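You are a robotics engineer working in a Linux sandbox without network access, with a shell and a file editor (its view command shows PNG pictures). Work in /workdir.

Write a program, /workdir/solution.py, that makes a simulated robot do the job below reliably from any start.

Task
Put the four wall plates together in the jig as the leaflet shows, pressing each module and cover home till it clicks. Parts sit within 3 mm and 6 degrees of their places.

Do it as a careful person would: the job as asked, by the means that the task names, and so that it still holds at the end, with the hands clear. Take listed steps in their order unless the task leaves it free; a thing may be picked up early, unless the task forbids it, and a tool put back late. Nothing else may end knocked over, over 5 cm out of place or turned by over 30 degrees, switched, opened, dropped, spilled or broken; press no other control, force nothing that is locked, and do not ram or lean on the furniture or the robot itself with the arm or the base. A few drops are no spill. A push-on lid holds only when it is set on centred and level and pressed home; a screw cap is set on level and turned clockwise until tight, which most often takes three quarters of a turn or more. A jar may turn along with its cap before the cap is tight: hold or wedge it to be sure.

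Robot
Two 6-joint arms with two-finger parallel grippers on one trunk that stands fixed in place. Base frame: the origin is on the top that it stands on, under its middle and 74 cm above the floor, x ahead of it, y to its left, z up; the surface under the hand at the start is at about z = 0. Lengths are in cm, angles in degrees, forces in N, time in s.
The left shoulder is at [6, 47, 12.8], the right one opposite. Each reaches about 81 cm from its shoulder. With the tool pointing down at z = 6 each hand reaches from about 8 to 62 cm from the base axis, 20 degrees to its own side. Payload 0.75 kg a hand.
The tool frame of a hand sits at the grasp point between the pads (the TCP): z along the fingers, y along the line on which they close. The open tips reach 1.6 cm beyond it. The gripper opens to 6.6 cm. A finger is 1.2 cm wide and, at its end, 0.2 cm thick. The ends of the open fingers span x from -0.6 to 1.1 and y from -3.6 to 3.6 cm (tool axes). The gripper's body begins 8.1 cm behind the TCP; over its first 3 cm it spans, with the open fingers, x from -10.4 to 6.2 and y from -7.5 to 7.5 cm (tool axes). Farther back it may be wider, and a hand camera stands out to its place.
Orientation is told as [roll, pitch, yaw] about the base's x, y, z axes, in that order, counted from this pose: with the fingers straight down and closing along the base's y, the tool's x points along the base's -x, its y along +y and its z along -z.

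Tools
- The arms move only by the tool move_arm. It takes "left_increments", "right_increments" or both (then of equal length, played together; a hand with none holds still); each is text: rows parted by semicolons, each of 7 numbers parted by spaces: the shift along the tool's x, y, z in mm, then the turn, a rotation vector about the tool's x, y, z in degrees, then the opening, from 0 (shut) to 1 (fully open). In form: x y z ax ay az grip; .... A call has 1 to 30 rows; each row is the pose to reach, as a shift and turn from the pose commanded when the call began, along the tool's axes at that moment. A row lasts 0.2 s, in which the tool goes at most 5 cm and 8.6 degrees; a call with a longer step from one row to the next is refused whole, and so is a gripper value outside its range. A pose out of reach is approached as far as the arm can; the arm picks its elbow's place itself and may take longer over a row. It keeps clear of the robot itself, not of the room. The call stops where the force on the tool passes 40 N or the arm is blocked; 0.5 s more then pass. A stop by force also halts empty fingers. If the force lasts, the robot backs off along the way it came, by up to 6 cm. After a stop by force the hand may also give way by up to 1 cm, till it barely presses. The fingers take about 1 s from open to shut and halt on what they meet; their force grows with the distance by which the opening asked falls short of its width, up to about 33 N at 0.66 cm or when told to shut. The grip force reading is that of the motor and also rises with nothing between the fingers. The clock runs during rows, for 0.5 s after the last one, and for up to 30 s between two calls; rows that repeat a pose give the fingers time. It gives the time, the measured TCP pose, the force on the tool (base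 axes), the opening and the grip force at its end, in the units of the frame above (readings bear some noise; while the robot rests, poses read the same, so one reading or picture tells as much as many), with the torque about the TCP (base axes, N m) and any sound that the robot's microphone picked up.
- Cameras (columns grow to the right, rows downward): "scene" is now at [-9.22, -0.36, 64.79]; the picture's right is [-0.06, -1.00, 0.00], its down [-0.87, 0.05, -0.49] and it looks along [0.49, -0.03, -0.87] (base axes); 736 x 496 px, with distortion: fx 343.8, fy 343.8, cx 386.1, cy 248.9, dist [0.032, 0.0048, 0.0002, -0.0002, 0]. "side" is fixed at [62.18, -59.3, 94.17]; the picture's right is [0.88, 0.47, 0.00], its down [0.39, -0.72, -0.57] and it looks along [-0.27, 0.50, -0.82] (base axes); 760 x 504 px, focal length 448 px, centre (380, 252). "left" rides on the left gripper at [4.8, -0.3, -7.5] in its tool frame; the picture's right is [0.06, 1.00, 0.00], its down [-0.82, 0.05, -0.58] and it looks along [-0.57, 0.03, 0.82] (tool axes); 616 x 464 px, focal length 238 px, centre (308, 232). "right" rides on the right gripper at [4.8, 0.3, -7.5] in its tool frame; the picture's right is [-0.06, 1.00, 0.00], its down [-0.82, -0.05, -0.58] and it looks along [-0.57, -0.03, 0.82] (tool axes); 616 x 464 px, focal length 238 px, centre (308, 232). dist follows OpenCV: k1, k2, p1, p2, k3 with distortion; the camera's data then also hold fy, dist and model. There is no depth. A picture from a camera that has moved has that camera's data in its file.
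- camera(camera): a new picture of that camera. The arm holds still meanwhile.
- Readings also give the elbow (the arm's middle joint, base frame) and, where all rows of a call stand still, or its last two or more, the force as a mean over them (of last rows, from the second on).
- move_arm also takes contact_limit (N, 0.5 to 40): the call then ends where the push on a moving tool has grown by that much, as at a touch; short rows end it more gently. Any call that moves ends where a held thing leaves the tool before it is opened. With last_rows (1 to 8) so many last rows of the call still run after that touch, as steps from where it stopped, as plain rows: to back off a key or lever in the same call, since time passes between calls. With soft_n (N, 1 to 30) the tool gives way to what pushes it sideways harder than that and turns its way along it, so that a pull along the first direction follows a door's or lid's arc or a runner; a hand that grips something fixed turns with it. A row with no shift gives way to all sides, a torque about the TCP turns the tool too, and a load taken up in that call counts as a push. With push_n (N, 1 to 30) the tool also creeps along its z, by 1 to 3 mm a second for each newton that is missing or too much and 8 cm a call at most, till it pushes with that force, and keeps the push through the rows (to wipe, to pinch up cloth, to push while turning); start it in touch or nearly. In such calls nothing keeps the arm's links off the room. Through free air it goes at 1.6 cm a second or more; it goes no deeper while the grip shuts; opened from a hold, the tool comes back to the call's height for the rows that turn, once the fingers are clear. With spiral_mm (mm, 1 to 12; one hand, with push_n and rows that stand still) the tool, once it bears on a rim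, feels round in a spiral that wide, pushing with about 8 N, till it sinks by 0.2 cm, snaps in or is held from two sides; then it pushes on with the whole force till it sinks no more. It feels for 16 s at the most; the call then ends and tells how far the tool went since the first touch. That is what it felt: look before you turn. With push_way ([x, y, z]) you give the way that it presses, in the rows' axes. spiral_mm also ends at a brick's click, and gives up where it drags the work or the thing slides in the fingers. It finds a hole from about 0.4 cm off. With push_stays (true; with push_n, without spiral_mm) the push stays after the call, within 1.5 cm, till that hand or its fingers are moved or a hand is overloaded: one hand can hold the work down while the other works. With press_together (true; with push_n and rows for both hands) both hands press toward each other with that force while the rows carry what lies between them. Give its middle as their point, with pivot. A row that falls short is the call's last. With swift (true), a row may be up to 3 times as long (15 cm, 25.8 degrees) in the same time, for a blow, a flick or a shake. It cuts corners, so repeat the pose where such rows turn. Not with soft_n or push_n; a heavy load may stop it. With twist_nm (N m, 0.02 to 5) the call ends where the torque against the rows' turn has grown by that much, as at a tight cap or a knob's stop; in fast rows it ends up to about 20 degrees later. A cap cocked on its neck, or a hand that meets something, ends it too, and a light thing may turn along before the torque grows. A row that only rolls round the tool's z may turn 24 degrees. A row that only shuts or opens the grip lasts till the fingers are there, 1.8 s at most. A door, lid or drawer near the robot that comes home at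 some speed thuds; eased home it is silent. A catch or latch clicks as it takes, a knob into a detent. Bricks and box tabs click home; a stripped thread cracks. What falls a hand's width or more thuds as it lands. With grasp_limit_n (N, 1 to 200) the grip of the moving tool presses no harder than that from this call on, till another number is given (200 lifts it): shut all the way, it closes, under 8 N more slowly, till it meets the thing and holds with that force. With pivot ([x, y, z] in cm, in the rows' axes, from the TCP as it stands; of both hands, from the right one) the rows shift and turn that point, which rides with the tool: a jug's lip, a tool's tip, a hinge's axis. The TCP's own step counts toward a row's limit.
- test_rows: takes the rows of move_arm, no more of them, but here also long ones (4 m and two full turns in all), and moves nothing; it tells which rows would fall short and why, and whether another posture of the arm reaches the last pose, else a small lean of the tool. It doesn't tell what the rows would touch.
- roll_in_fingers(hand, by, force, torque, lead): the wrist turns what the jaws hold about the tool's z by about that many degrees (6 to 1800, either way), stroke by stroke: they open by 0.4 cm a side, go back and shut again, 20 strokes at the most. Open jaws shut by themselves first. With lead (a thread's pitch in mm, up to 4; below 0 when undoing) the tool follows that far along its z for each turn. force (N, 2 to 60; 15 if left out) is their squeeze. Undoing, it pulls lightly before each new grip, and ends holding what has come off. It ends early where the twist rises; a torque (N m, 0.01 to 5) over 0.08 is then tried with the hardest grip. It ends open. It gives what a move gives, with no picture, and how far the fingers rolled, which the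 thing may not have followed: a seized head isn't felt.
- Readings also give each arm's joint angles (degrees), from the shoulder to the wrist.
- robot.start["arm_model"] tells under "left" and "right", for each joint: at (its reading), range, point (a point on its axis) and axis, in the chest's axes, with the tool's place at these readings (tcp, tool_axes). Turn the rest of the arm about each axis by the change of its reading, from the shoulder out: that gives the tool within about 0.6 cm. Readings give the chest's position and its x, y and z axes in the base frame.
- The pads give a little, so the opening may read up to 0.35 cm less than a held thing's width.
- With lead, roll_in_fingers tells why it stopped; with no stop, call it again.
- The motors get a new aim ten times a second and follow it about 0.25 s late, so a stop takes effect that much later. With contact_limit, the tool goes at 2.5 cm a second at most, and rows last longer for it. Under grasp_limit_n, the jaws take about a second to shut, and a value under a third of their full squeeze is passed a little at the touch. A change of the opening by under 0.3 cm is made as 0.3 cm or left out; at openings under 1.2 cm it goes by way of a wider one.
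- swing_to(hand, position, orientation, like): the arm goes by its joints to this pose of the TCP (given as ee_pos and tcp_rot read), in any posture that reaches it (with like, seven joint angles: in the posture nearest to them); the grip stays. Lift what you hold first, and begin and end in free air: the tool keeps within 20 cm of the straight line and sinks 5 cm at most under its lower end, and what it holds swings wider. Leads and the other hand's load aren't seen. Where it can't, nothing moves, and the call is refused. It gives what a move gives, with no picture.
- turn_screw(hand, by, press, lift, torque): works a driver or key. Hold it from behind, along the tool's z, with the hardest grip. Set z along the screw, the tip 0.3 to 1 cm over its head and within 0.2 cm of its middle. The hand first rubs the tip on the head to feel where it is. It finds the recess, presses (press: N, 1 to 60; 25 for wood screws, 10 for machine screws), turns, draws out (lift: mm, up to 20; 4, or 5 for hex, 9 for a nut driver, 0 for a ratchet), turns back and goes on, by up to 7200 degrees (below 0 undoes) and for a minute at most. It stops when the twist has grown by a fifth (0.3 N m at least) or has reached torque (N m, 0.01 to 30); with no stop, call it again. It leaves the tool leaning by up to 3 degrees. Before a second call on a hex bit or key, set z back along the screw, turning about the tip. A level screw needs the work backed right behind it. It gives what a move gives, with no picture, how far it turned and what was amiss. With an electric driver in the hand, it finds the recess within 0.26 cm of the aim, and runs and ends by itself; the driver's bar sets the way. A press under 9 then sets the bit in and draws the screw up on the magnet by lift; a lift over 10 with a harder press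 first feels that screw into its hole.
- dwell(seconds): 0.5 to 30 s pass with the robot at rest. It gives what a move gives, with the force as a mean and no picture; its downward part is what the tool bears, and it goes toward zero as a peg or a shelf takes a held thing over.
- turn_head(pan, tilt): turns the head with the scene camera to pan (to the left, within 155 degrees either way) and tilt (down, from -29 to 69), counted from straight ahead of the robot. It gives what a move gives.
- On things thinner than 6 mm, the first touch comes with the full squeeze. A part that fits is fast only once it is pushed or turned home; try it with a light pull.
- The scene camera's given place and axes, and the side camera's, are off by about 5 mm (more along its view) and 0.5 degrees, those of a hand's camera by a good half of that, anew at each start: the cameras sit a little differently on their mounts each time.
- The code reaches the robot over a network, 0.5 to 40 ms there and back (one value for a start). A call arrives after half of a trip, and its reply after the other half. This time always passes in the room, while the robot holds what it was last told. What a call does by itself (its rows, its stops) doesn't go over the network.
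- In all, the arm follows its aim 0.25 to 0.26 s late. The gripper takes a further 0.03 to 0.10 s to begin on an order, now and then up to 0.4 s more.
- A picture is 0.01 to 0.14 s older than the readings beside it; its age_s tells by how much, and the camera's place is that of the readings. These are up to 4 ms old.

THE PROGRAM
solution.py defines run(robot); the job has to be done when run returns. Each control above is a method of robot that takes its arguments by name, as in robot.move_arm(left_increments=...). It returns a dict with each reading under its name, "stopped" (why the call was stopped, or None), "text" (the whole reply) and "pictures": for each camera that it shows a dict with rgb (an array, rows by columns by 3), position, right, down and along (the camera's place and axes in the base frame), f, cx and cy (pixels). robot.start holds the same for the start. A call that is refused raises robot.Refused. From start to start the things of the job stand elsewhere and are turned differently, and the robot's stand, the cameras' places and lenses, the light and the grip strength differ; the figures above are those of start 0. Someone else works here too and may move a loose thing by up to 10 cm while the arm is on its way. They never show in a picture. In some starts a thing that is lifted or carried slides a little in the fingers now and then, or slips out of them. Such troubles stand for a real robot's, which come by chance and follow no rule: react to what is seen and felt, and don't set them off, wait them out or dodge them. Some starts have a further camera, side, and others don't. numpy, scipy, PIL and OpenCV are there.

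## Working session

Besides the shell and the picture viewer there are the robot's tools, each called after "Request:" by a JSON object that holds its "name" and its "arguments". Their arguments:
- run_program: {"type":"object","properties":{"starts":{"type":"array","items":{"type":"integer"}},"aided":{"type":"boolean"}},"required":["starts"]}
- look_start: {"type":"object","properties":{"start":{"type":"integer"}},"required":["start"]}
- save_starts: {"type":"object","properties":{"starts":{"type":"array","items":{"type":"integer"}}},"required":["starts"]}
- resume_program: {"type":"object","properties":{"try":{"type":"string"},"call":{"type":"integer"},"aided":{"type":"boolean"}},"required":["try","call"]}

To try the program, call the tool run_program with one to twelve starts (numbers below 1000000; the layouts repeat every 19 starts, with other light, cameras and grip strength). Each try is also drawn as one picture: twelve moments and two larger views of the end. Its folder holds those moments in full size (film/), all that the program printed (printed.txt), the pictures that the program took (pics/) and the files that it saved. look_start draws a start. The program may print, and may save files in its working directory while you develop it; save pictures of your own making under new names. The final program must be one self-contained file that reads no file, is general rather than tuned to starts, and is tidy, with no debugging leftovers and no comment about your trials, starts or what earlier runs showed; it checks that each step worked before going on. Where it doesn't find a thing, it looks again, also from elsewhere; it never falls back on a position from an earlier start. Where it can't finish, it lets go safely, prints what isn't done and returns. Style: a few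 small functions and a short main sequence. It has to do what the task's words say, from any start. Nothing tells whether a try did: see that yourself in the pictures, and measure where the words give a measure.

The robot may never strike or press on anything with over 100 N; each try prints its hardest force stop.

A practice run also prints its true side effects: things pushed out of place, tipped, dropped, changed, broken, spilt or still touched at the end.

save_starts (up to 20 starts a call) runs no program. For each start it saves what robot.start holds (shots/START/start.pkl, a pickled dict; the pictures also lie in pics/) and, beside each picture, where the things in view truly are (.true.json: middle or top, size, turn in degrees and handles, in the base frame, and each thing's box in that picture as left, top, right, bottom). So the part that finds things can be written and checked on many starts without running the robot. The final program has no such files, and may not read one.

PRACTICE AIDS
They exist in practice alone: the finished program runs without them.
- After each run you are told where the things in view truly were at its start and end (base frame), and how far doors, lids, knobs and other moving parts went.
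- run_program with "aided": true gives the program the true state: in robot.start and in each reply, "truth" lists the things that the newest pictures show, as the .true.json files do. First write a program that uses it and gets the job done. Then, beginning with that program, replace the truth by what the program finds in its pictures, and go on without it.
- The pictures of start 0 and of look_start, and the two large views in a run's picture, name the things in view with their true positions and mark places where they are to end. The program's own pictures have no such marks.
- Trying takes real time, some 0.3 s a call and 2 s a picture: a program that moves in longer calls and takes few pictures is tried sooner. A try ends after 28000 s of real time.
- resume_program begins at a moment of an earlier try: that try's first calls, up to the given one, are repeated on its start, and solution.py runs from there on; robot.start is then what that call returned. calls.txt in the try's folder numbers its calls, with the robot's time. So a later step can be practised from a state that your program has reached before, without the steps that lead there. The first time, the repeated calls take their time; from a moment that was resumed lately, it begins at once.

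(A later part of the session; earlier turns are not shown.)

View /workdir/tmp/g0.png

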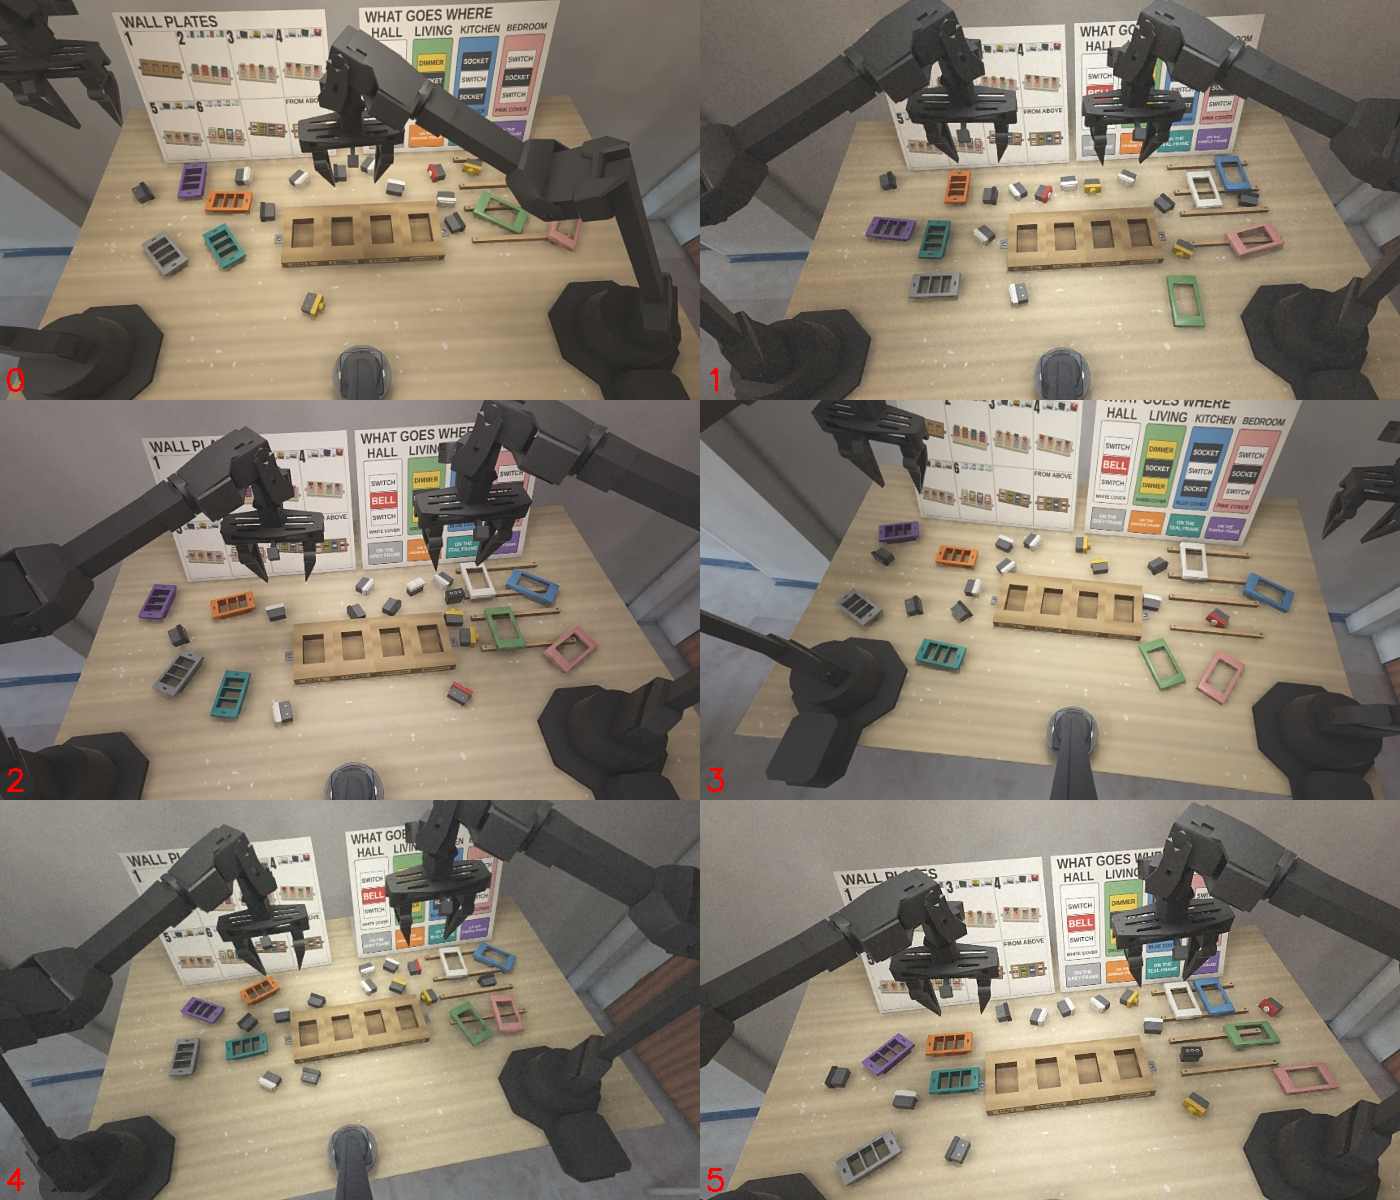

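View /workdir/tmp/g6.png

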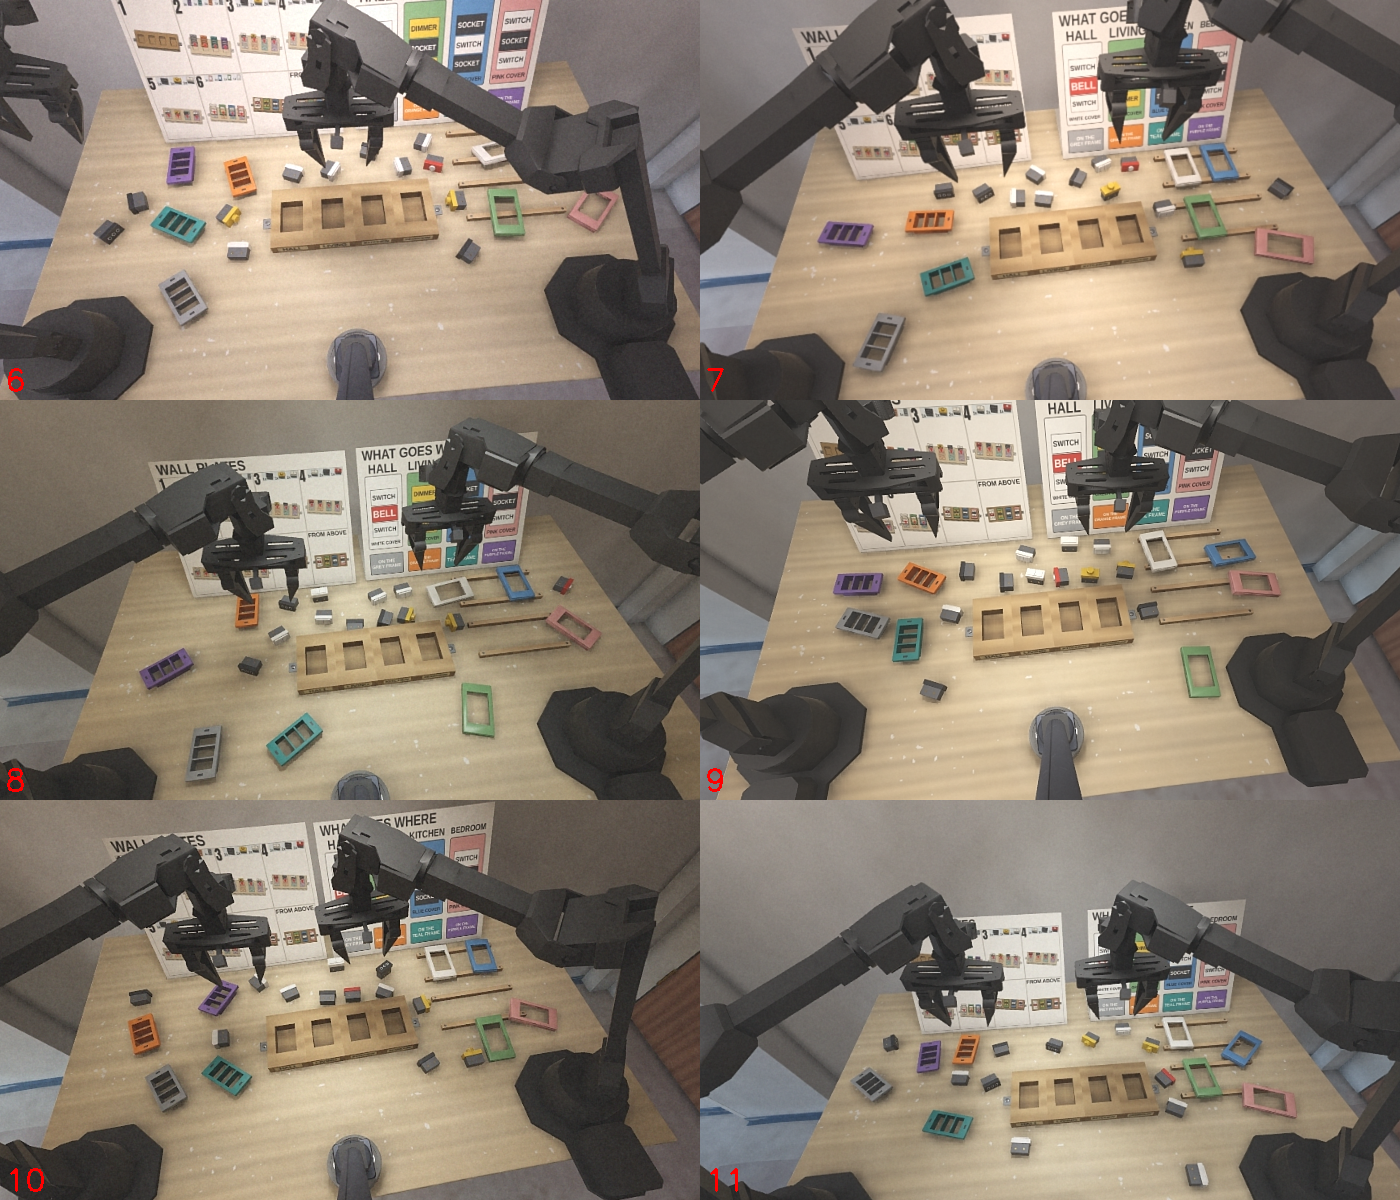

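View /workdir/tmp/g12.png

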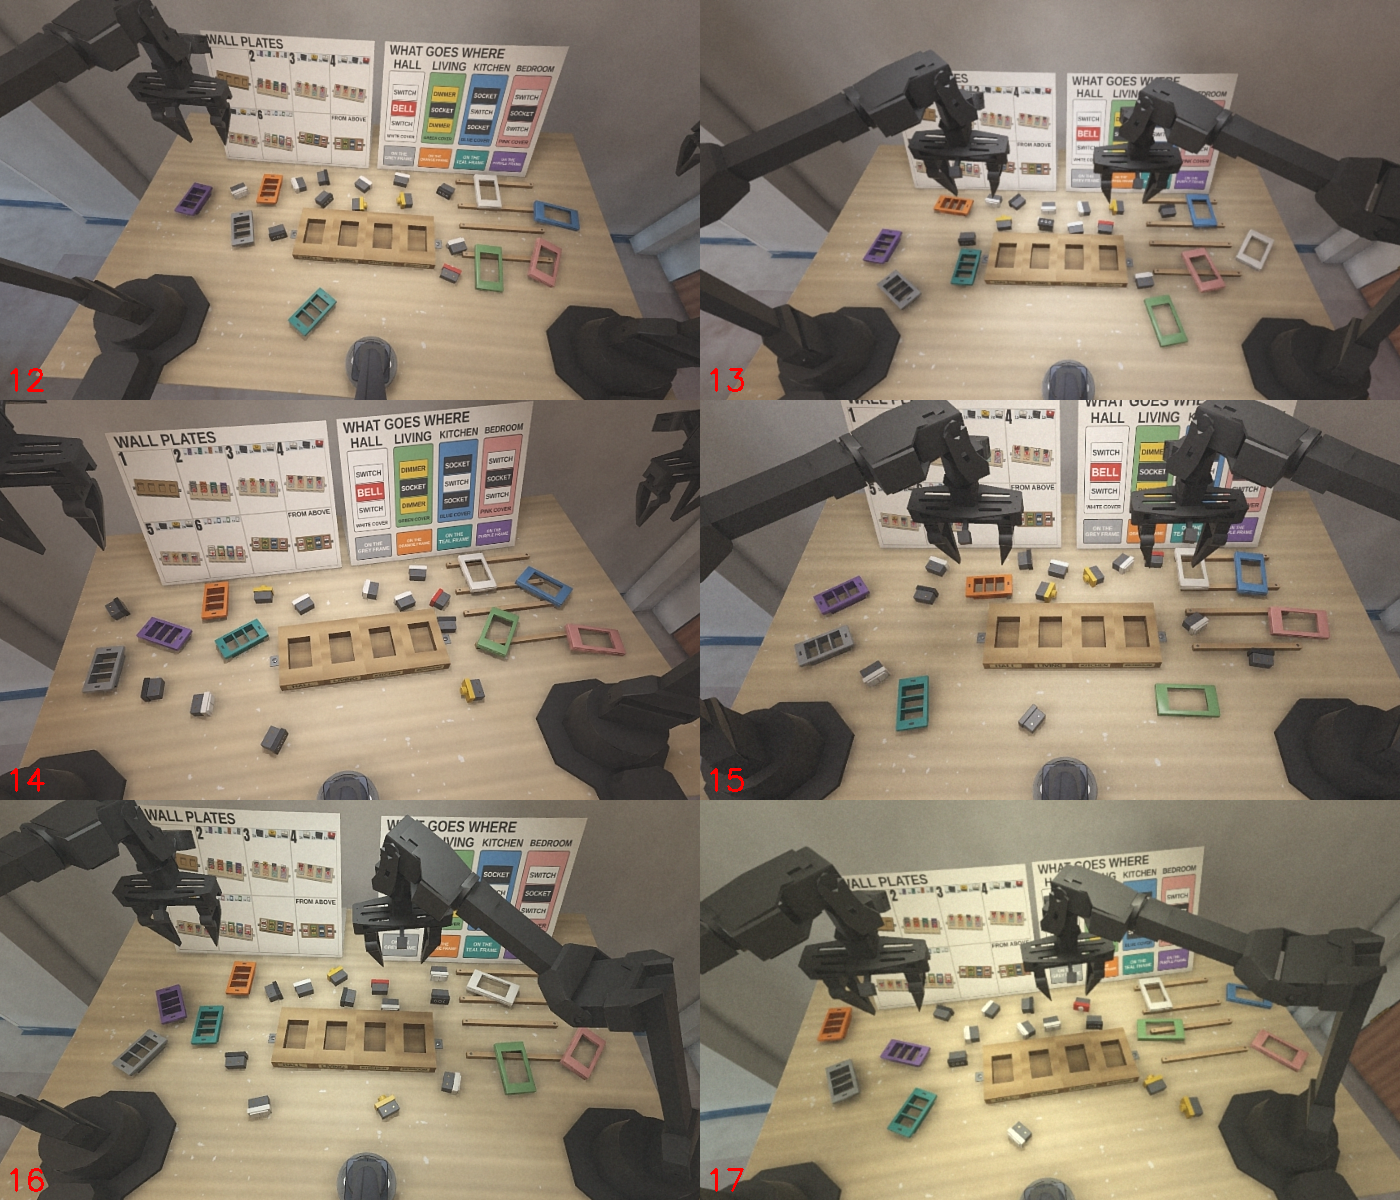

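```bash
cd /workdir; cat > base.py <<'E'
import numpy as np, cv2, pickle, time, json
from scipy.spatial.transform import Rotation as Rot
R0=np.diag([-1.,1,-1])
def rpy2R(r): return Rot.from_euler('xyz',r,degrees=True).as_matrix()@R0
def R2rpy(R): return Rot.from_matrix(R@R0).as_euler('xyz',degrees=True)
def rv(v): return Rot.from_rotvec(np.asarray(v,float),degrees=True).as_matrix()
def torv(R): return Rot.from_matrix(R).as_rotvec(degrees=True)
np.set_printoptions(precision=2,suppress=True,linewidth=200)
class Rec:
    def __init__(s,robot):
        s.r=robot; s.last=dict(robot.start); s.log=[]; s.grip={'left':1.,'right':1.}
    def call(s,name,**k):
        t=time.time()
        r=getattr(s.r,name)(**k)
        s.last.update({a:b for a,b in r.items()})
        s.log.append((name,k,{a:b for a,b in r.items()}))
        s.dt=time.time()-t
        return r
    def pose(s,h): return np.array(s.last[h+'_ee_pos']),rpy2R(s.last[h+'_tcp_rot'])
    def rows(s,dp,dr,g,n=None,hold=0):
        if n is None: n=int(max(1,np.ceil(np.linalg.norm(dp)/3),np.ceil(np.linalg.norm(dr)/7)))
        L=[' '.join('%.2f'%v for v in [*(np.array(dp)*10*min(i,n)/n),*(np.array(dr)*min(i,n)/n)])+' %.3f'%g for i in range(1,n+1+hold)]
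        return ';'.join(L)
    def rel(s,h,dp,dr=(0,0,0),g=None,n=None,hold=0,**k):
        "dp, dr in base axes"
        if g is not None: s.grip[h]=g
        p,R=s.pose(h)
        return s.call('move_arm',**{h+'_increments':s.rows(R.T@np.array(dp,float),R.T@np.array(dr,float),s.grip[h],n,hold)},**k)
    def go(s,h,p,R,g=None,it=1,**k):
        for i in range(it):
            p0,Rm=s.pose(h)
            r=s.rel(h,np.array(p)-p0,torv(R@Rm.T),g,**k)
            p1,R1=s.pose(h)
            print(h,'go',np.array(p),'err',p1-p,torv(R1@R.T),'F',r[h+'_wrist_force'],r['stopped'],'t',r['t'],'dt %.1f'%s.dt)
        return r
    def save(s,name='log.pkl'):
        pickle.dump((s.r.start,s.log),open(name,'wb'))
E
cat > mk.sh <<'E'
#!/bin/bash
cat "$@" > /workdir/solution.py
E
chmod +x mk.sh
cat > e1.py <<'E'
def run(robot):
    b=Rec(robot)
    print(dir(robot)); print(robot.start.keys()); print(robot.start.get('truth'))
    D=rpy2R([0,0,0])
    r=b.go('right',[27,0,12],D)
    print(r['text']); print(r.keys(), r['pictures'].keys() if r.get('pictures') else None)
    b.go('right',[27,0,12],D,it=4)
    r=b.call('camera',camera='right'); print(r['text'],b.dt, r.keys()); print(r.get('truth'))
    b.go('right',[30,-4,6],D,it=2); b.call('camera',camera='right')
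    b.go('right',[30,-4,14],D)
    b.go('right',[16,8.6,10],D,it=2); b.call('camera',camera='right')
    b.go('right',[14.1,8.6,4.5],rpy2R([0,0,69]),it=2); b.call('camera',camera='right')
    b.go('right',[14.1,8.6,4.5],rpy2R([0,0,-21]),it=2); b.call('camera',camera='right')
    b.go('right',[14.1,8.6,14],D)
    b.go('right',[33,-33,14],D); b.call('camera',camera='right')
    b.go('right',[33,-33,6],rpy2R([0,0,-32]),it=2); b.call('camera',camera='right')
    b.go('right',[33,-33,14],D); b.go('right',[45,-20.4,6],D,it=2); b.call('camera',camera='right')
    b.go('right',[33,-33,24],D)
    b.go('left',[28,28,12],D,it=2); b.call('camera',camera='left')
    b.go('left',[28,28,5],rpy2R([0,0,33]),it=2); b.call('camera',camera='left')
    b.go('left',[28,28,5],rpy2R([0,0,-57]),it=2); b.call('camera',camera='left')
    b.go('left',[28,28,14],D)
    b.go('left',[42,20,20],rpy2R([0,-35,0]),it=2); b.call('camera',camera='left')
    b.go('left',[30,45,25],D)
    r=b.call('turn_head',pan=0,tilt=55); print(r['text'],r.get('pictures',{}).keys())
    b.call('camera',camera='scene')
    b.save()
E
./mk.sh base.py e1.py
```

```text
(no output)
```

Request:
{"name": "run_program", "arguments": {"starts": [0], "aided": true}}

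```text
start 0: the program ran to its end; ended at 43 s after 46 calls; force stops 0; side effects: none; picture: runs/002_start0/film.png
truly, at the start (base frame, cm): grey module frame middle [27.1, 39.8, 1.0], turned 131.0 degrees; orange module frame middle [39.8, 28.4, 1.0], turned 176.0 degrees; teal module frame middle [28.2, 27.9, 1.0], turned -57.0 degrees; purple module frame middle [46.5, 37.7, 1.0], turned -88.0 degrees; white switch module middle [42.3, -10.0, 1.1], turned 72.0 degrees; red bell module middle [46.4, -20.4, 1.1], turned -168.0 degrees; white switch module middle [47.5, 26.1, 1.1], turned 1.0 degrees; white cover plate middle [45.9, -48.2, 1.3], turned -91.0 degrees; yellow dimmer module middle [14.1, 8.6, 1.1], turned -21.0 degrees; black socket module middle [47.5, 3.0, 1.1], turned -178.0 degrees; yellow dimmer module middle [47.4, -29.5, 1.1], turned -115.0 degrees; green cover plate middle [33.5, -32.9, 1.5], turned 148.0 degrees; black socket module middle [43.5, 48.5, 1.1], turned 34.0 degrees; white switch module middle [46.0, 12.7, 1.1], turned -39.0 degrees; black socket module middle [36.9, 19.5, 1.1], turned -178.0 degrees; blue cover plate middle [46.5, -40.7, 1.8], turned -90.0 degrees
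truly, at the end (base frame, cm): grey module frame middle [27.1, 39.8, 1.0], turned 131.0 degrees; orange module frame middle [39.8, 28.4, 1.0], turned 176.0 degrees; teal module frame middle [28.2, 27.9, 1.0], turned -57.0 degrees; purple module frame middle [46.5, 37.7, 1.0], turned -88.0 degrees; white switch module middle [42.3, -10.0, 1.1], turned 72.0 degrees; red bell module middle [46.4, -20.4, 1.1], turned -168.0 degrees; white switch module middle [47.5, 26.1, 1.1], turned 1.0 degrees; white cover plate middle [45.9, -48.2, 1.3], turned -91.0 degrees; yellow dimmer module middle [14.1, 8.6, 1.1], turned -21.0 degrees; black socket module middle [47.5, 3.0, 1.1], turned -178.0 degrees; yellow dimmer module middle [47.4, -29.5, 1.1], turned -115.0 degrees; green cover plate middle [33.5, -32.9, 1.5], turned 148.0 degrees; black socket module middle [43.5, 48.5, 1.1], turned 34.0 degrees; white switch module middle [46.0, 12.7, 1.1], turned -39.0 degrees; black socket module middle [36.9, 19.5, 1.1], turned -178.0 degrees; blue cover plate middle [46.5, -40.7, 1.8], turned -90.0 degrees
83 -2.05 -2.28] [ 0.6  -1.   -0.09] F [-2.3, -12.5, -2.2] None t 13.2 dt 0.7
right go [ 33 -33  14] err [ 0.11  0.4  -0.73] [0.9 0.5 0.2] F [6.1, 4.1, -0.2] None t 16.7 dt 3.1
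right go [ 33 -33   6] err [-0.13 -0.06  0.72] [ 0.61 -0.73  0.5 ] F [1.0, 0.1, 3.7] None t 18.3 dt 1.5
right go [ 33 -33   6] err [-0.27 -0.14 -0.2 ] [-0.16  0.69 -0.4 ] F [-2.9, -1.4, 1.1] None t 19.0 dt 0.7
right go [ 33 -33  14] err [-0.1  -0.16 -0.78] [-0.69  1.1  -0.59] F [-1.0, 0.8, -4.0] None t 20.5 dt 1.4
right go [ 45.  -20.4   6. ] err [ 0.31 -0.13  0.9 ] [ 0.1 -0.6  0.2] F [-8.7, -6.0, -0.4] None t 22.4 dt 1.9
right go [ 45.  -20.4   6. ] err [0.36 0.18 0.27] [ 0.2 -0.7  0.1] F [-2.6, -2.9, 1.5] None t 23.1 dt 1.8
right go [ 33 -33  24] err [-0.19  0.45 -0.4 ] [-0.3  0.5  0.3] F [4.7, 2.2, 0.3] None t 25.4 dt 2.3
left go [28 28 12] err [0.18 0.13 0.37] [-0.1 -0.7 -0.2] F [0.4, 1.5, 3.9] None t 27.6 dt 2.1
left go [28 28 12] err [ 0.07 -0.01 -0.18] [0.2 0.  0.3] F [0.9, 0.4, 3.0] None t 28.5 dt 1.9
left go [28 28  5] err [ 0.01 -0.2   0.27] [-0.42 -0.27 -0.5 ] F [0.0, -0.6, 3.3] None t 30.0 dt 1.8
left go [28 28  5] err [-0.04 -0.14 -0.12] [-0.11  0.17 -0.2 ] F [0.4, -0.2, 3.8] None t 30.7 dt 0.8
left go [28 28  5] err [-0.08  0.15 -0.22] [0.45 0.41 0.9 ] F [1.2, -2.4, 0.4] None t 34.0 dt 3.9
left go [28 28  5] err [-0.05  0.21 -0.27] [ 0.56  0.24 -0.  ] F [3.5, -1.7, -1.4] None t 35.0 dt 1.9
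left go [28 28 14] err [-0.16  0.17 -0.41] [ 0.61  0.59 -1.1 ] F [0.5, -0.6, -4.6] None t 37.3 dt 2.4
left go [42 20 20] err [-0.15  0.56  0.62] [-0.57 -0.11  1.1 ] F [-4.4, 6.2, -2.5] None t 39.0 dt 1.8
left go [42 20 20] err [ 0.21 -0.06  0.06] [-0.16 -0.1   0.39] F [-4.8, 6.6, -2.6] None t 39.7 dt 0.8
left go [30 45 25] err [ 0.05 -0.17 -0.51] [-0.4  0.2 -0.5] F [0.2, -0.3, -4.4] None t 42.2 dt 2.6
t: 43.3
left_ee_pos: [30.0, 44.83, 24.53]
left_tcp_rot: [-0.4, 0.2, -0.5]
left_wrist_force: [0.7, -0.3, -4.4]
left_ft_torque: [0.05, -0.1, 0.09]
left_width: 6.6
left_grasp_force: 0.0
left_joint angles: [4.9, -22.1, 0.0, 108.9, 0.4, 93.4, 4.3]
left_elbow: [0.31, 47.51, 42.81]
right_ee_pos: [32.73, -32.64, 23.7]
right_tcp_rot: [-0.2, 0.5, 0.3]
right_wrist_force: [2.0, 1.2, -0.4]
right_ft_torque: [-0.02, -0.07, -0.08]
right_width: 6.6
right_grasp_force: 0.0
right_joint angles: [28.2, -10.2, 0.0, 99.7, 0.1, 91.1, 27.9]
right_elbow: [6.49, -46.68, 43.4]
chest position: [-0.01, 0.0, 12.8]
chest axes: [[1.0, 0.0, 0.0], [0.0, 1.0, 0.0], [0.0, 0.0, 1.0]]
head pan, tilt: [0.1, 55.0] dict_keys([])
```

```bash
cd /workdir; ls runs/002_start0 runs/002_start0/pics; cut -c1-400 runs/002_start0/printed.txt | head -80; head -5 runs/002_start0/calls.txt
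```

```text
runs/002_start0:
calls.txt
film
film.png
log.pkl
pics
printed.txt
solution.py

runs/002_start0/pics:
000_left.json
000_left.png
000_right.json
000_right.png
000_scene.json
000_scene.png
000_side.json
000_side.png
006_right.json
006_right.png
010_right.json
010_right.png
014_right.json
014_right.png
018_right.json
018_right.png
021_right.json
021_right.png
025_right.json
025_right.png
028_right.json
028_right.png
033_right.json
033_right.png
038_left.json
038_left.png
041_left.json
041_left.png
045_left.json
045_left.png
050_left.json
050_left.png
053_scene.json
053_scene.png
['Refused', '__class__', '__delattr__', '__dict__', '__dir__', '__doc__', '__eq__', '__firstlineno__', '__format__', '__ge__', '__getattr__', '__getattribute__', '__getstate__', '__gt__', '__hash__', '__init__', '__init_subclass__', '__le__', '__lt__', '__module__', '__ne__', '__new__', '__reduce__', '__reduce_ex__', '__repr__', '__setattr__', '__sizeof__', '__static_attributes__', '__str__', '__s
dict_keys(['stopped', 'text', 't', 'left_ee_pos', 'left_tcp_rot', 'left_wrist_force', 'left_ft_torque', 'left_width', 'left_grasp_force', 'left_joint angles', 'left_elbow', 'right_ee_pos', 'right_tcp_rot', 'right_wrist_force', 'right_ft_torque', 'right_width', 'right_grasp_force', 'right_joint angles', 'right_elbow', 'chest position', 'chest axes', 'head pan, tilt', 'truth', 'pictures', 'arm_model
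[{'name': 'grey module frame', 'centre': [27.1, 39.8, 1.0], 'size': [5.2, 9.8, 2.0], 'yaw': 131.0, 'tilt': 0, 'foot_top_z': [0.0, 2.0]}, {'name': 'orange module frame', 'centre': [39.8, 28.4, 1.0], 'size': [5.2, 9.8, 2.0], 'yaw': 176.0, 'tilt': 0, 'foot_top_z': [0.0, 2.0]}, {'name': 'teal module frame', 'centre': [28.2, 27.9, 1.0], 'size': [5.2, 9.8, 2.0], 'yaw': -57.0, 'tilt': 0, 'foot_top_z': [0
right go [27  0 12] err [ 0.43 -0.   -0.79] [-0.8  0.4 -0.1] F [6.9, 14.5, 0.3] None t 1.4 dt 1.2
t: 1.4
left_ee_pos: [38.69, 41.17, 26.11]
left_tcp_rot: [0.2, 1.1, -0.1]
left_wrist_force: [-1.1, 0.0, 0.0]
left_ft_torque: [-0.08, -0.11, -0.07]
left_width: 6.6
left_grasp_force: 0.0
left_joint angles: [10.1, -4.2, 0.0, 88.6, 0.0, 96.7, 10.0]
left_elbow: [9.72, 46.31, 43.2]
right_ee_pos: [27.43, -0.0, 11.21]
right_tcp_rot: [-0.8, 0.4, -0.1]
right_wrist_force: [6.9, 14.5, 0.3]
right_ft_torque: [-0.03, 0.0, 0.09]
right_width: 6.6
right_grasp_force: 0.1
right_joint angles: [65.5, 35.1, 0.0, 60.2, 0.1, 85.6, 65.5]
right_elbow: [15.22, -26.9, 33.89]
right joints allow a turn about the tool's z of: [110.0, -240.0]
chest position: [-0.01, 0.0, 12.8]
chest axes: [[1.0, 0.0, 0.0], [0.0, 1.0, 0.0], [0.0, 0.0, 1.0]]
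head pan, tilt: [-3.1, 60.5]
dict_keys(['stopped', 'text', 't', 'left_ee_pos', 'left_tcp_rot', 'left_wrist_force', 'left_ft_torque', 'left_width', 'left_grasp_force', 'left_joint angles', 'left_elbow', 'right_ee_pos', 'right_tcp_rot', 'right_wrist_force', 'right_ft_torque', 'right_width', 'right_grasp_force', 'right_joint angles', 'right_elbow', "right joints allow a turn about the tool's z of", 'chest position', 'chest axes'
right go [27  0 12] err [-0.08 -0.    0.12] [ 0.3 -0.3  0. ] F [7.5, 13.0, 1.1] None t 2.1 dt 0.7
right go [27  0 12] err [-0.19 -0.18  0.08] [-0.2  0.   0. ] F [-1.9, -4.2, -3.1] None t 2.8 dt 2.1
right go [27  0 12] err [-0.1  -0.02  0.48] [ 0.2 -0.2  0. ] F [-5.0, -9.8, -2.9] None t 3.5 dt 0.7
right go [27  0 12] err [-0.05  0.25  0.48] [ 1.  -0.4 -0.1] F [1.4, 4.8, 2.5] None t 4.2 dt 0.7
taken 1.0424141883850098 dict_keys(['stopped', 'text', 'taken', 'truth', 'pictures'])
[{'name': 'grey module frame', 'centre': [27.1, 39.8, 1.0], 'size': [5.2, 9.8, 2.0], 'yaw': 131.0, 'tilt': 0, 'foot_top_z': [0.0, 2.0]}, {'name': 'orange module frame', 'centre': [39.8, 28.4, 1.0], 'size': [5.2, 9.8, 2.0], 'yaw': 176.0, 'tilt': 0, 'foot_top_z': [0.0, 2.0]}, {'name': 'teal module frame', 'centre': [28.2, 27.9, 1.0], 'size': [5.2, 9.8, 2.0], 'yaw': -57.0, 'tilt': 0, 'foot_top_z': [0
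right go [30 -4  6] err [-0.07  0.04 -0.93] [-0.9   0.8   0.11] F [5.8, 11.8, -1.1] None t 5.3 dt 1.2
right go [30 -4  6] err [-0.07 -0.04 -0.07] [-0.   0.1  0.2] F [7.1, 11.9, -1.2] None t 6.0 dt 1.4
right go [30 -4 14] err [-0.24 -0.31 -0.39] [-0.4  0.3  0.3] F [-0.9, 1.0, -5.0] None t 7.2 dt 1.2
right go [16.   8.6 10. ] err [ 2.85 -2.08  1.71] [ 0.6 -0.8  0. ] F [-3.4, -17.1, -3.4] None t 8.9 dt 1.8
right go [16.   8.6 10. ] err [ 2.87 -2.07  1.72] [ 0.6 -0.8 -0.1] F [-3.3, -16.1, -1.9] None t 9.6 dt 0.7
right go [14.1  8.6  4.5] err [ 4.83 -2.09  7.22] [  1.13  -0.52 -69.19] F [-3.0, -15.8, -2.6] None t 10.3 dt 0.9
right go [14.1  8.6  4.5] err [ 4.83 -2.08  7.22] [  1.13  -0.52 -69.19] F [-4.2, -14.7, -2.1] None t 11.0 dt 1.0
right go [14.1  8.6  4.5] err [ 4.83 -2.07  7.22] [ 0.41 -1.1  20.9 ] F [-2.0, -13.5, -1.9] None t 11.8 dt 0.6
right go [14.1  8.6  4.5] err [ 4.83 -2.06  7.22] [ 0.41 -1.1  20.9 ] F [-2.1, -14.2, -1.6] None t 12.5 dt 0.6
right go [14.1  8.6 14. ] err [ 4.83 -2.05 -2.28] [ 0.6  -1.   -0.09] F [-2.3, -12.5, -2.2] None t 13.2 dt 0.7
right go [ 33 -33  14] err [ 0.11  0.4  -0.73] [0.9 0.5 0.2] F [6.1, 4.1, -0.2] None t 16.7 dt 3.1
right go [ 33 -33   6] err [-0.13 -0.06  0.72] [ 0.61 -0.73  0.5 ] F [1.0, 0.1, 3.7] None t 18.3 dt 1.5
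right go [ 33 -33   6] err [-0.27 -0.14 -0.2 ] [-0.16  0.69 -0.4 ] F [-2.9, -1.4, 1.1] None t 19.0 dt 0.7
right go [ 33 -33  14] err [-0.1  -0.16 -0.78] [-0.69  1.1  -0.59] F [-1.0, 0.8, -4.0] None t 20.5 dt 1.4
right go [ 45.  -20.4   6. ] err [ 0.31 -0.13  0.9 ] [ 0.1 -0.6  0.2] F [-8.7, -6.0, -0.4] None t 22.4 dt 1.9
right go [ 45.  -20.4   6. ] err [0.36 0.18 0.27] [ 0.2 -0.7  0.1] F [-2.6, -2.9, 1.5] None t 23.1 dt 1.8
right go [ 33 -33  24] err [-0.19  0.45 -0.4 ] [-0.3  0.5  0.3] F [4.7, 2.2, 0.3] None t 25.4 dt 2.3
left go [28 28 12] err [0.18 0.13 0.37] [-0.1 -0.7 -0.2] F [0.4, 1.5, 3.9] None t 27.6 dt 2.1
left go [28 28 12] err [ 0.07 -0.01 -0.18] [0.2 0.  0.3] F [0.9, 0.4, 3.0] None t 28.5 dt 1.9
left go [28 28  5] err [ 0.01 -0.2   0.27] [-0.42 -0.27 -0.5 ] F [0.0, -0.6, 3.3] None t 30.0 dt 1.8
left go [28 28  5] err [-0.04 -0.14 -0.12] [-0.11  0.17 -0.2 ] F [0.4, -0.2, 3.8] None t 30.7 dt 0.8
left go [28 28  5] err [-0.08  0.15 -0.22] [0.45 0.41 0.9 ] F [1.2, -2.4, 0.4] None t 34.0 dt 3.9
left go [28 28  5] err [-0.05  0.21 -0.27] [ 0.56  0.24 -0.  ] F [3.5, -1.7, -1.4] None t 35.0 dt 1.9
left go [28 28 14] err [-0.16  0.17 -0.41] [ 0.61  0.59 -1.1 ] F [0.5, -0.6, -4.6] None t 37.3 dt 2.4
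left go [42 20 20] err [-0.15  0.56  0.62] [-0.57 -0.11  1.1 ] F [-4.4, 6.2, -2.5] None t 39.0 dt 1.8
left go [42 20 20] err [ 0.21 -0.06  0.06] [-0.16 -0.1   0.39] F [-4.8, 6.6, -2.6] None t 39.7 dt 0.8
left go [30 45 25] err [ 0.05 -0.17 -0.51] [-0.4  0.2 -0.5] F [0.2, -0.3, -4.4] None t 42.2 dt 2.6
t: 43.3
left_ee_pos: [30.0, 44.83, 24.53]
left_tcp_rot: [-0.4, 0.2, -0.5]
left_wrist_force: [0.7, -0.3, -4.4]
left_ft_torque: [0.05, -0.1, 0.09]
left_width: 6.6
left_grasp_force: 0.0
left_joint angles: [4.9, -22.1, 0.0, 108.9, 0.4, 93.4, 4.3]
left_elbow: [0.31, 47.51, 42.81]
right_ee_pos: [32.73, -32.64, 23.7]
right_tcp_rot: [-0.2, 0.5, 0.3]
right_wrist_force: [2.0, 1.2, -0.4]
right_ft_torque: [-0.02, -0.07, -0.08]
right_width: 6.6
right_grasp_force: 0.0
right_joint angles: [28.2, -10.2, 0.0, 99.7, 0.1, 91.1, 27.9]
right_elbow: [6.49, -46.68, 43.4]
chest position: [-0.01, 0.0, 12.8]
chest axes: [[1.0, 0.0, 0.0], [0.0, 1.0, 0.0], [0.0, 0.0, 1.0]]
head pan, tilt: [0.1, 55.0] dict_keys([])
1 1.4 s move_arm
2 2.1 s move_arm
3 2.8 s move_arm
4 3.5 s move_arm
5 4.2 s move_arm
```

```bash
cd /workdir; python3 - <<'E'
import pickle
st,log=pickle.load(open('runs/002_start0/log.pkl','rb'))
for i,(n,k,r) in enumerate(log):
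    if i in (10,11,13): print(i,n,k); print(r['text'])
E
python3 - <<'E'
import cv2,numpy as np
P='/workdir/runs/002_start0/pics/'
def g(n): return cv2.resize(cv2.imread(P+n+'.png')[::-1,::-1],None,fx=1.4,fy=1.4,interpolation=cv2.INTER_CUBIC)
cv2.imwrite('/workdir/tmp/a.png',np.vstack([np.hstack([g('006_right'),g('010_right')]),np.hstack([g('028_right'),g('033_right')])]))
cv2.imwrite('/workdir/tmp/b.png',np.vstack([np.hstack([g('038_left'),g('041_left')]),np.hstack([g('045_left'),g('050_left')])]))
E
```

```text
10 move_arm {'right_increments': '19.53 18.58 5.13 -0.06 -0.04 0.04 1.000;39.07 37.16 10.26 -0.11 -0.09 0.09 1.000;58.60 55.75 15.39 -0.17 -0.13 0.13 1.000;78.13 74.33 20.52 -0.23 -0.17 0.17 1.000;97.67 92.91 25.65 -0.29 -0.21 0.22 1.000;117.20 111.49 30.78 -0.34 -0.26 0.26 1.000;136.73 130.07 35.91 -0.40 -0.30 0.30 1.000'}
t: 8.9
left_ee_pos: [38.68, 41.17, 26.11]
left_tcp_rot: [0.2, 1.1, -0.1]
left_wrist_force: [0.0, 0.7, 0.0]
left_ft_torque: [-0.07, -0.05, -0.04]
left_width: 6.6
left_grasp_force: 0.2
left_joint angles: [10.1, -4.2, 0.0, 88.6, 0.0, 96.8, 10.0]
left_elbow: [9.72, 46.31, 43.2]
right_ee_pos: [18.85, 6.52, 11.71]
right_tcp_rot: [0.6, -0.8, 0.0]
right_wrist_force: [-3.4, -17.1, -3.4]
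right_ft_torque: [0.1, 0.07, 0.11]
right_width: 6.6
right_grasp_force: 0.1
right_joint angles: [76.7, 43.0, 0.0, 45.2, -0.6, 91.1, 76.7]
right_elbow: [11.69, -22.89, 30.7]
right hand out of reach, approached as far as the arm can: row 6 (row 6: the arm would meet the robot's body; short by 0.6 cm and 0.0 degrees)
right joints allow a turn about the tool's z of: [90.0, -250.0]
chest position: [-0.01, 0.0, 12.8]
chest axes: [[1.0, 0.0, 0.0], [0.0, 1.0, 0.0], [0.0, 0.0, 1.0]]
head pan, tilt: [-3.1, 60.5]
11 move_arm {'right_increments': '14.37 10.31 8.46 0.30 0.40 0.00 1.000;28.74 20.62 16.92 0.60 0.80 0.00 1.000'}
t: 9.6
left_ee_pos: [38.68, 41.17, 26.11]
left_tcp_rot: [0.2, 1.1, -0.1]
left_wrist_force: [0.1, -0.2, -0.7]
left_ft_torque: [-0.07, -0.06, -0.01]
left_width: 6.6
left_grasp_force: 0.0
left_joint angles: [10.1, -4.2, 0.0, 88.6, 0.0, 96.8, 10.0]
left_elbow: [9.72, 46.31, 43.2]
right_ee_pos: [18.87, 6.53, 11.72]
right_tcp_rot: [0.6, -0.8, -0.1]
right_wrist_force: [-3.3, -16.1, -1.9]
right_ft_torque: [0.05, 0.08, 0.14]
right_width: 6.6
right_grasp_force: 0.0
right_joint angles: [76.7, 43.0, 0.0, 45.1, -0.6, 91.1, 76.8]
right_elbow: [11.69, -22.89, 30.7]
right hand out of reach, approached as far as the arm can: row 1 (row 1: the arm would meet the robot's body; short by 2.0 cm and 1.0 degrees)
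right joints allow a turn about the tool's z of: [90.0, -250.0]
chest position: [-0.01, 0.0, 12.8]
chest axes: [[1.0, 0.0, 0.0], [0.0, 1.0, 0.0], [0.0, 0.0, 1.0]]
head pan, tilt: [-3.1, 60.5]
13 move_arm {'right_increments': '4.87 1.99 7.17 0.00 0.11 -6.91 1.000;9.75 3.97 14.35 0.01 0.21 -13.82 1.000;14.62 5.96 21.52 0.01 0.32 -20.73 1.000;19.50 7.95 28.70 0.02 0.42 -27.64 1.000;24.37 9.93 35.87 0.02 0.53 -34.55 1.000;29.24 11.92 43.04 0.03 0.64 -41.46 1.000;34.12 13.91 50.22 0.03 0.74 -48.37 1.000;38.99 15.89 57.39 0.03 0.85 -55.28 1.000;43.87 17.88 64.56 0.04 0.96 -62.18 1.000;48.74 19.87 71.74 0.04 1.06 -69.09 1.000'}
t: 10.3
left_ee_pos: [38.68, 41.17, 26.11]
left_tcp_rot: [0.2, 1.1, -0.1]
left_wrist_force: [0.0, -0.2, -0.2]
left_ft_torque: [-0.07, -0.07, 0.0]
left_width: 6.6
left_grasp_force: 0.1
left_joint angles: [10.1, -4.2, 0.0, 88.6, 0.0, 96.8, 10.0]
left_elbow: [9.72, 46.31, 43.2]
right_ee_pos: [18.93, 6.51, 11.72]
right_tcp_rot: [0.6, -1.0, -0.2]
right_wrist_force: [-3.0, -15.8, -2.6]
right_ft_torque: [-0.08, 0.1, 0.04]
right_width: 6.6
right_grasp_force: 0.0
right_joint angles: [76.7, 43.0, 0.0, 45.1, -0.8, 91.1, 76.8]
right_elbow: [11.69, -22.89, 30.7]
right hand out of reach, approached as far as the arm can: row 1 (row 1: the arm would meet the robot's body; short by 0.8 cm and 6.0 degrees)
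right joints allow a turn about the tool's z of: [90.0, -90.0]
chest position: [-0.01, 0.0, 12.8]
chest axes: [[1.0, 0.0, 0.0], [0.0, 1.0, 0.0], [0.0, 0.0, 1.0]]
head pan, tilt: [-3.1, 60.5]
```

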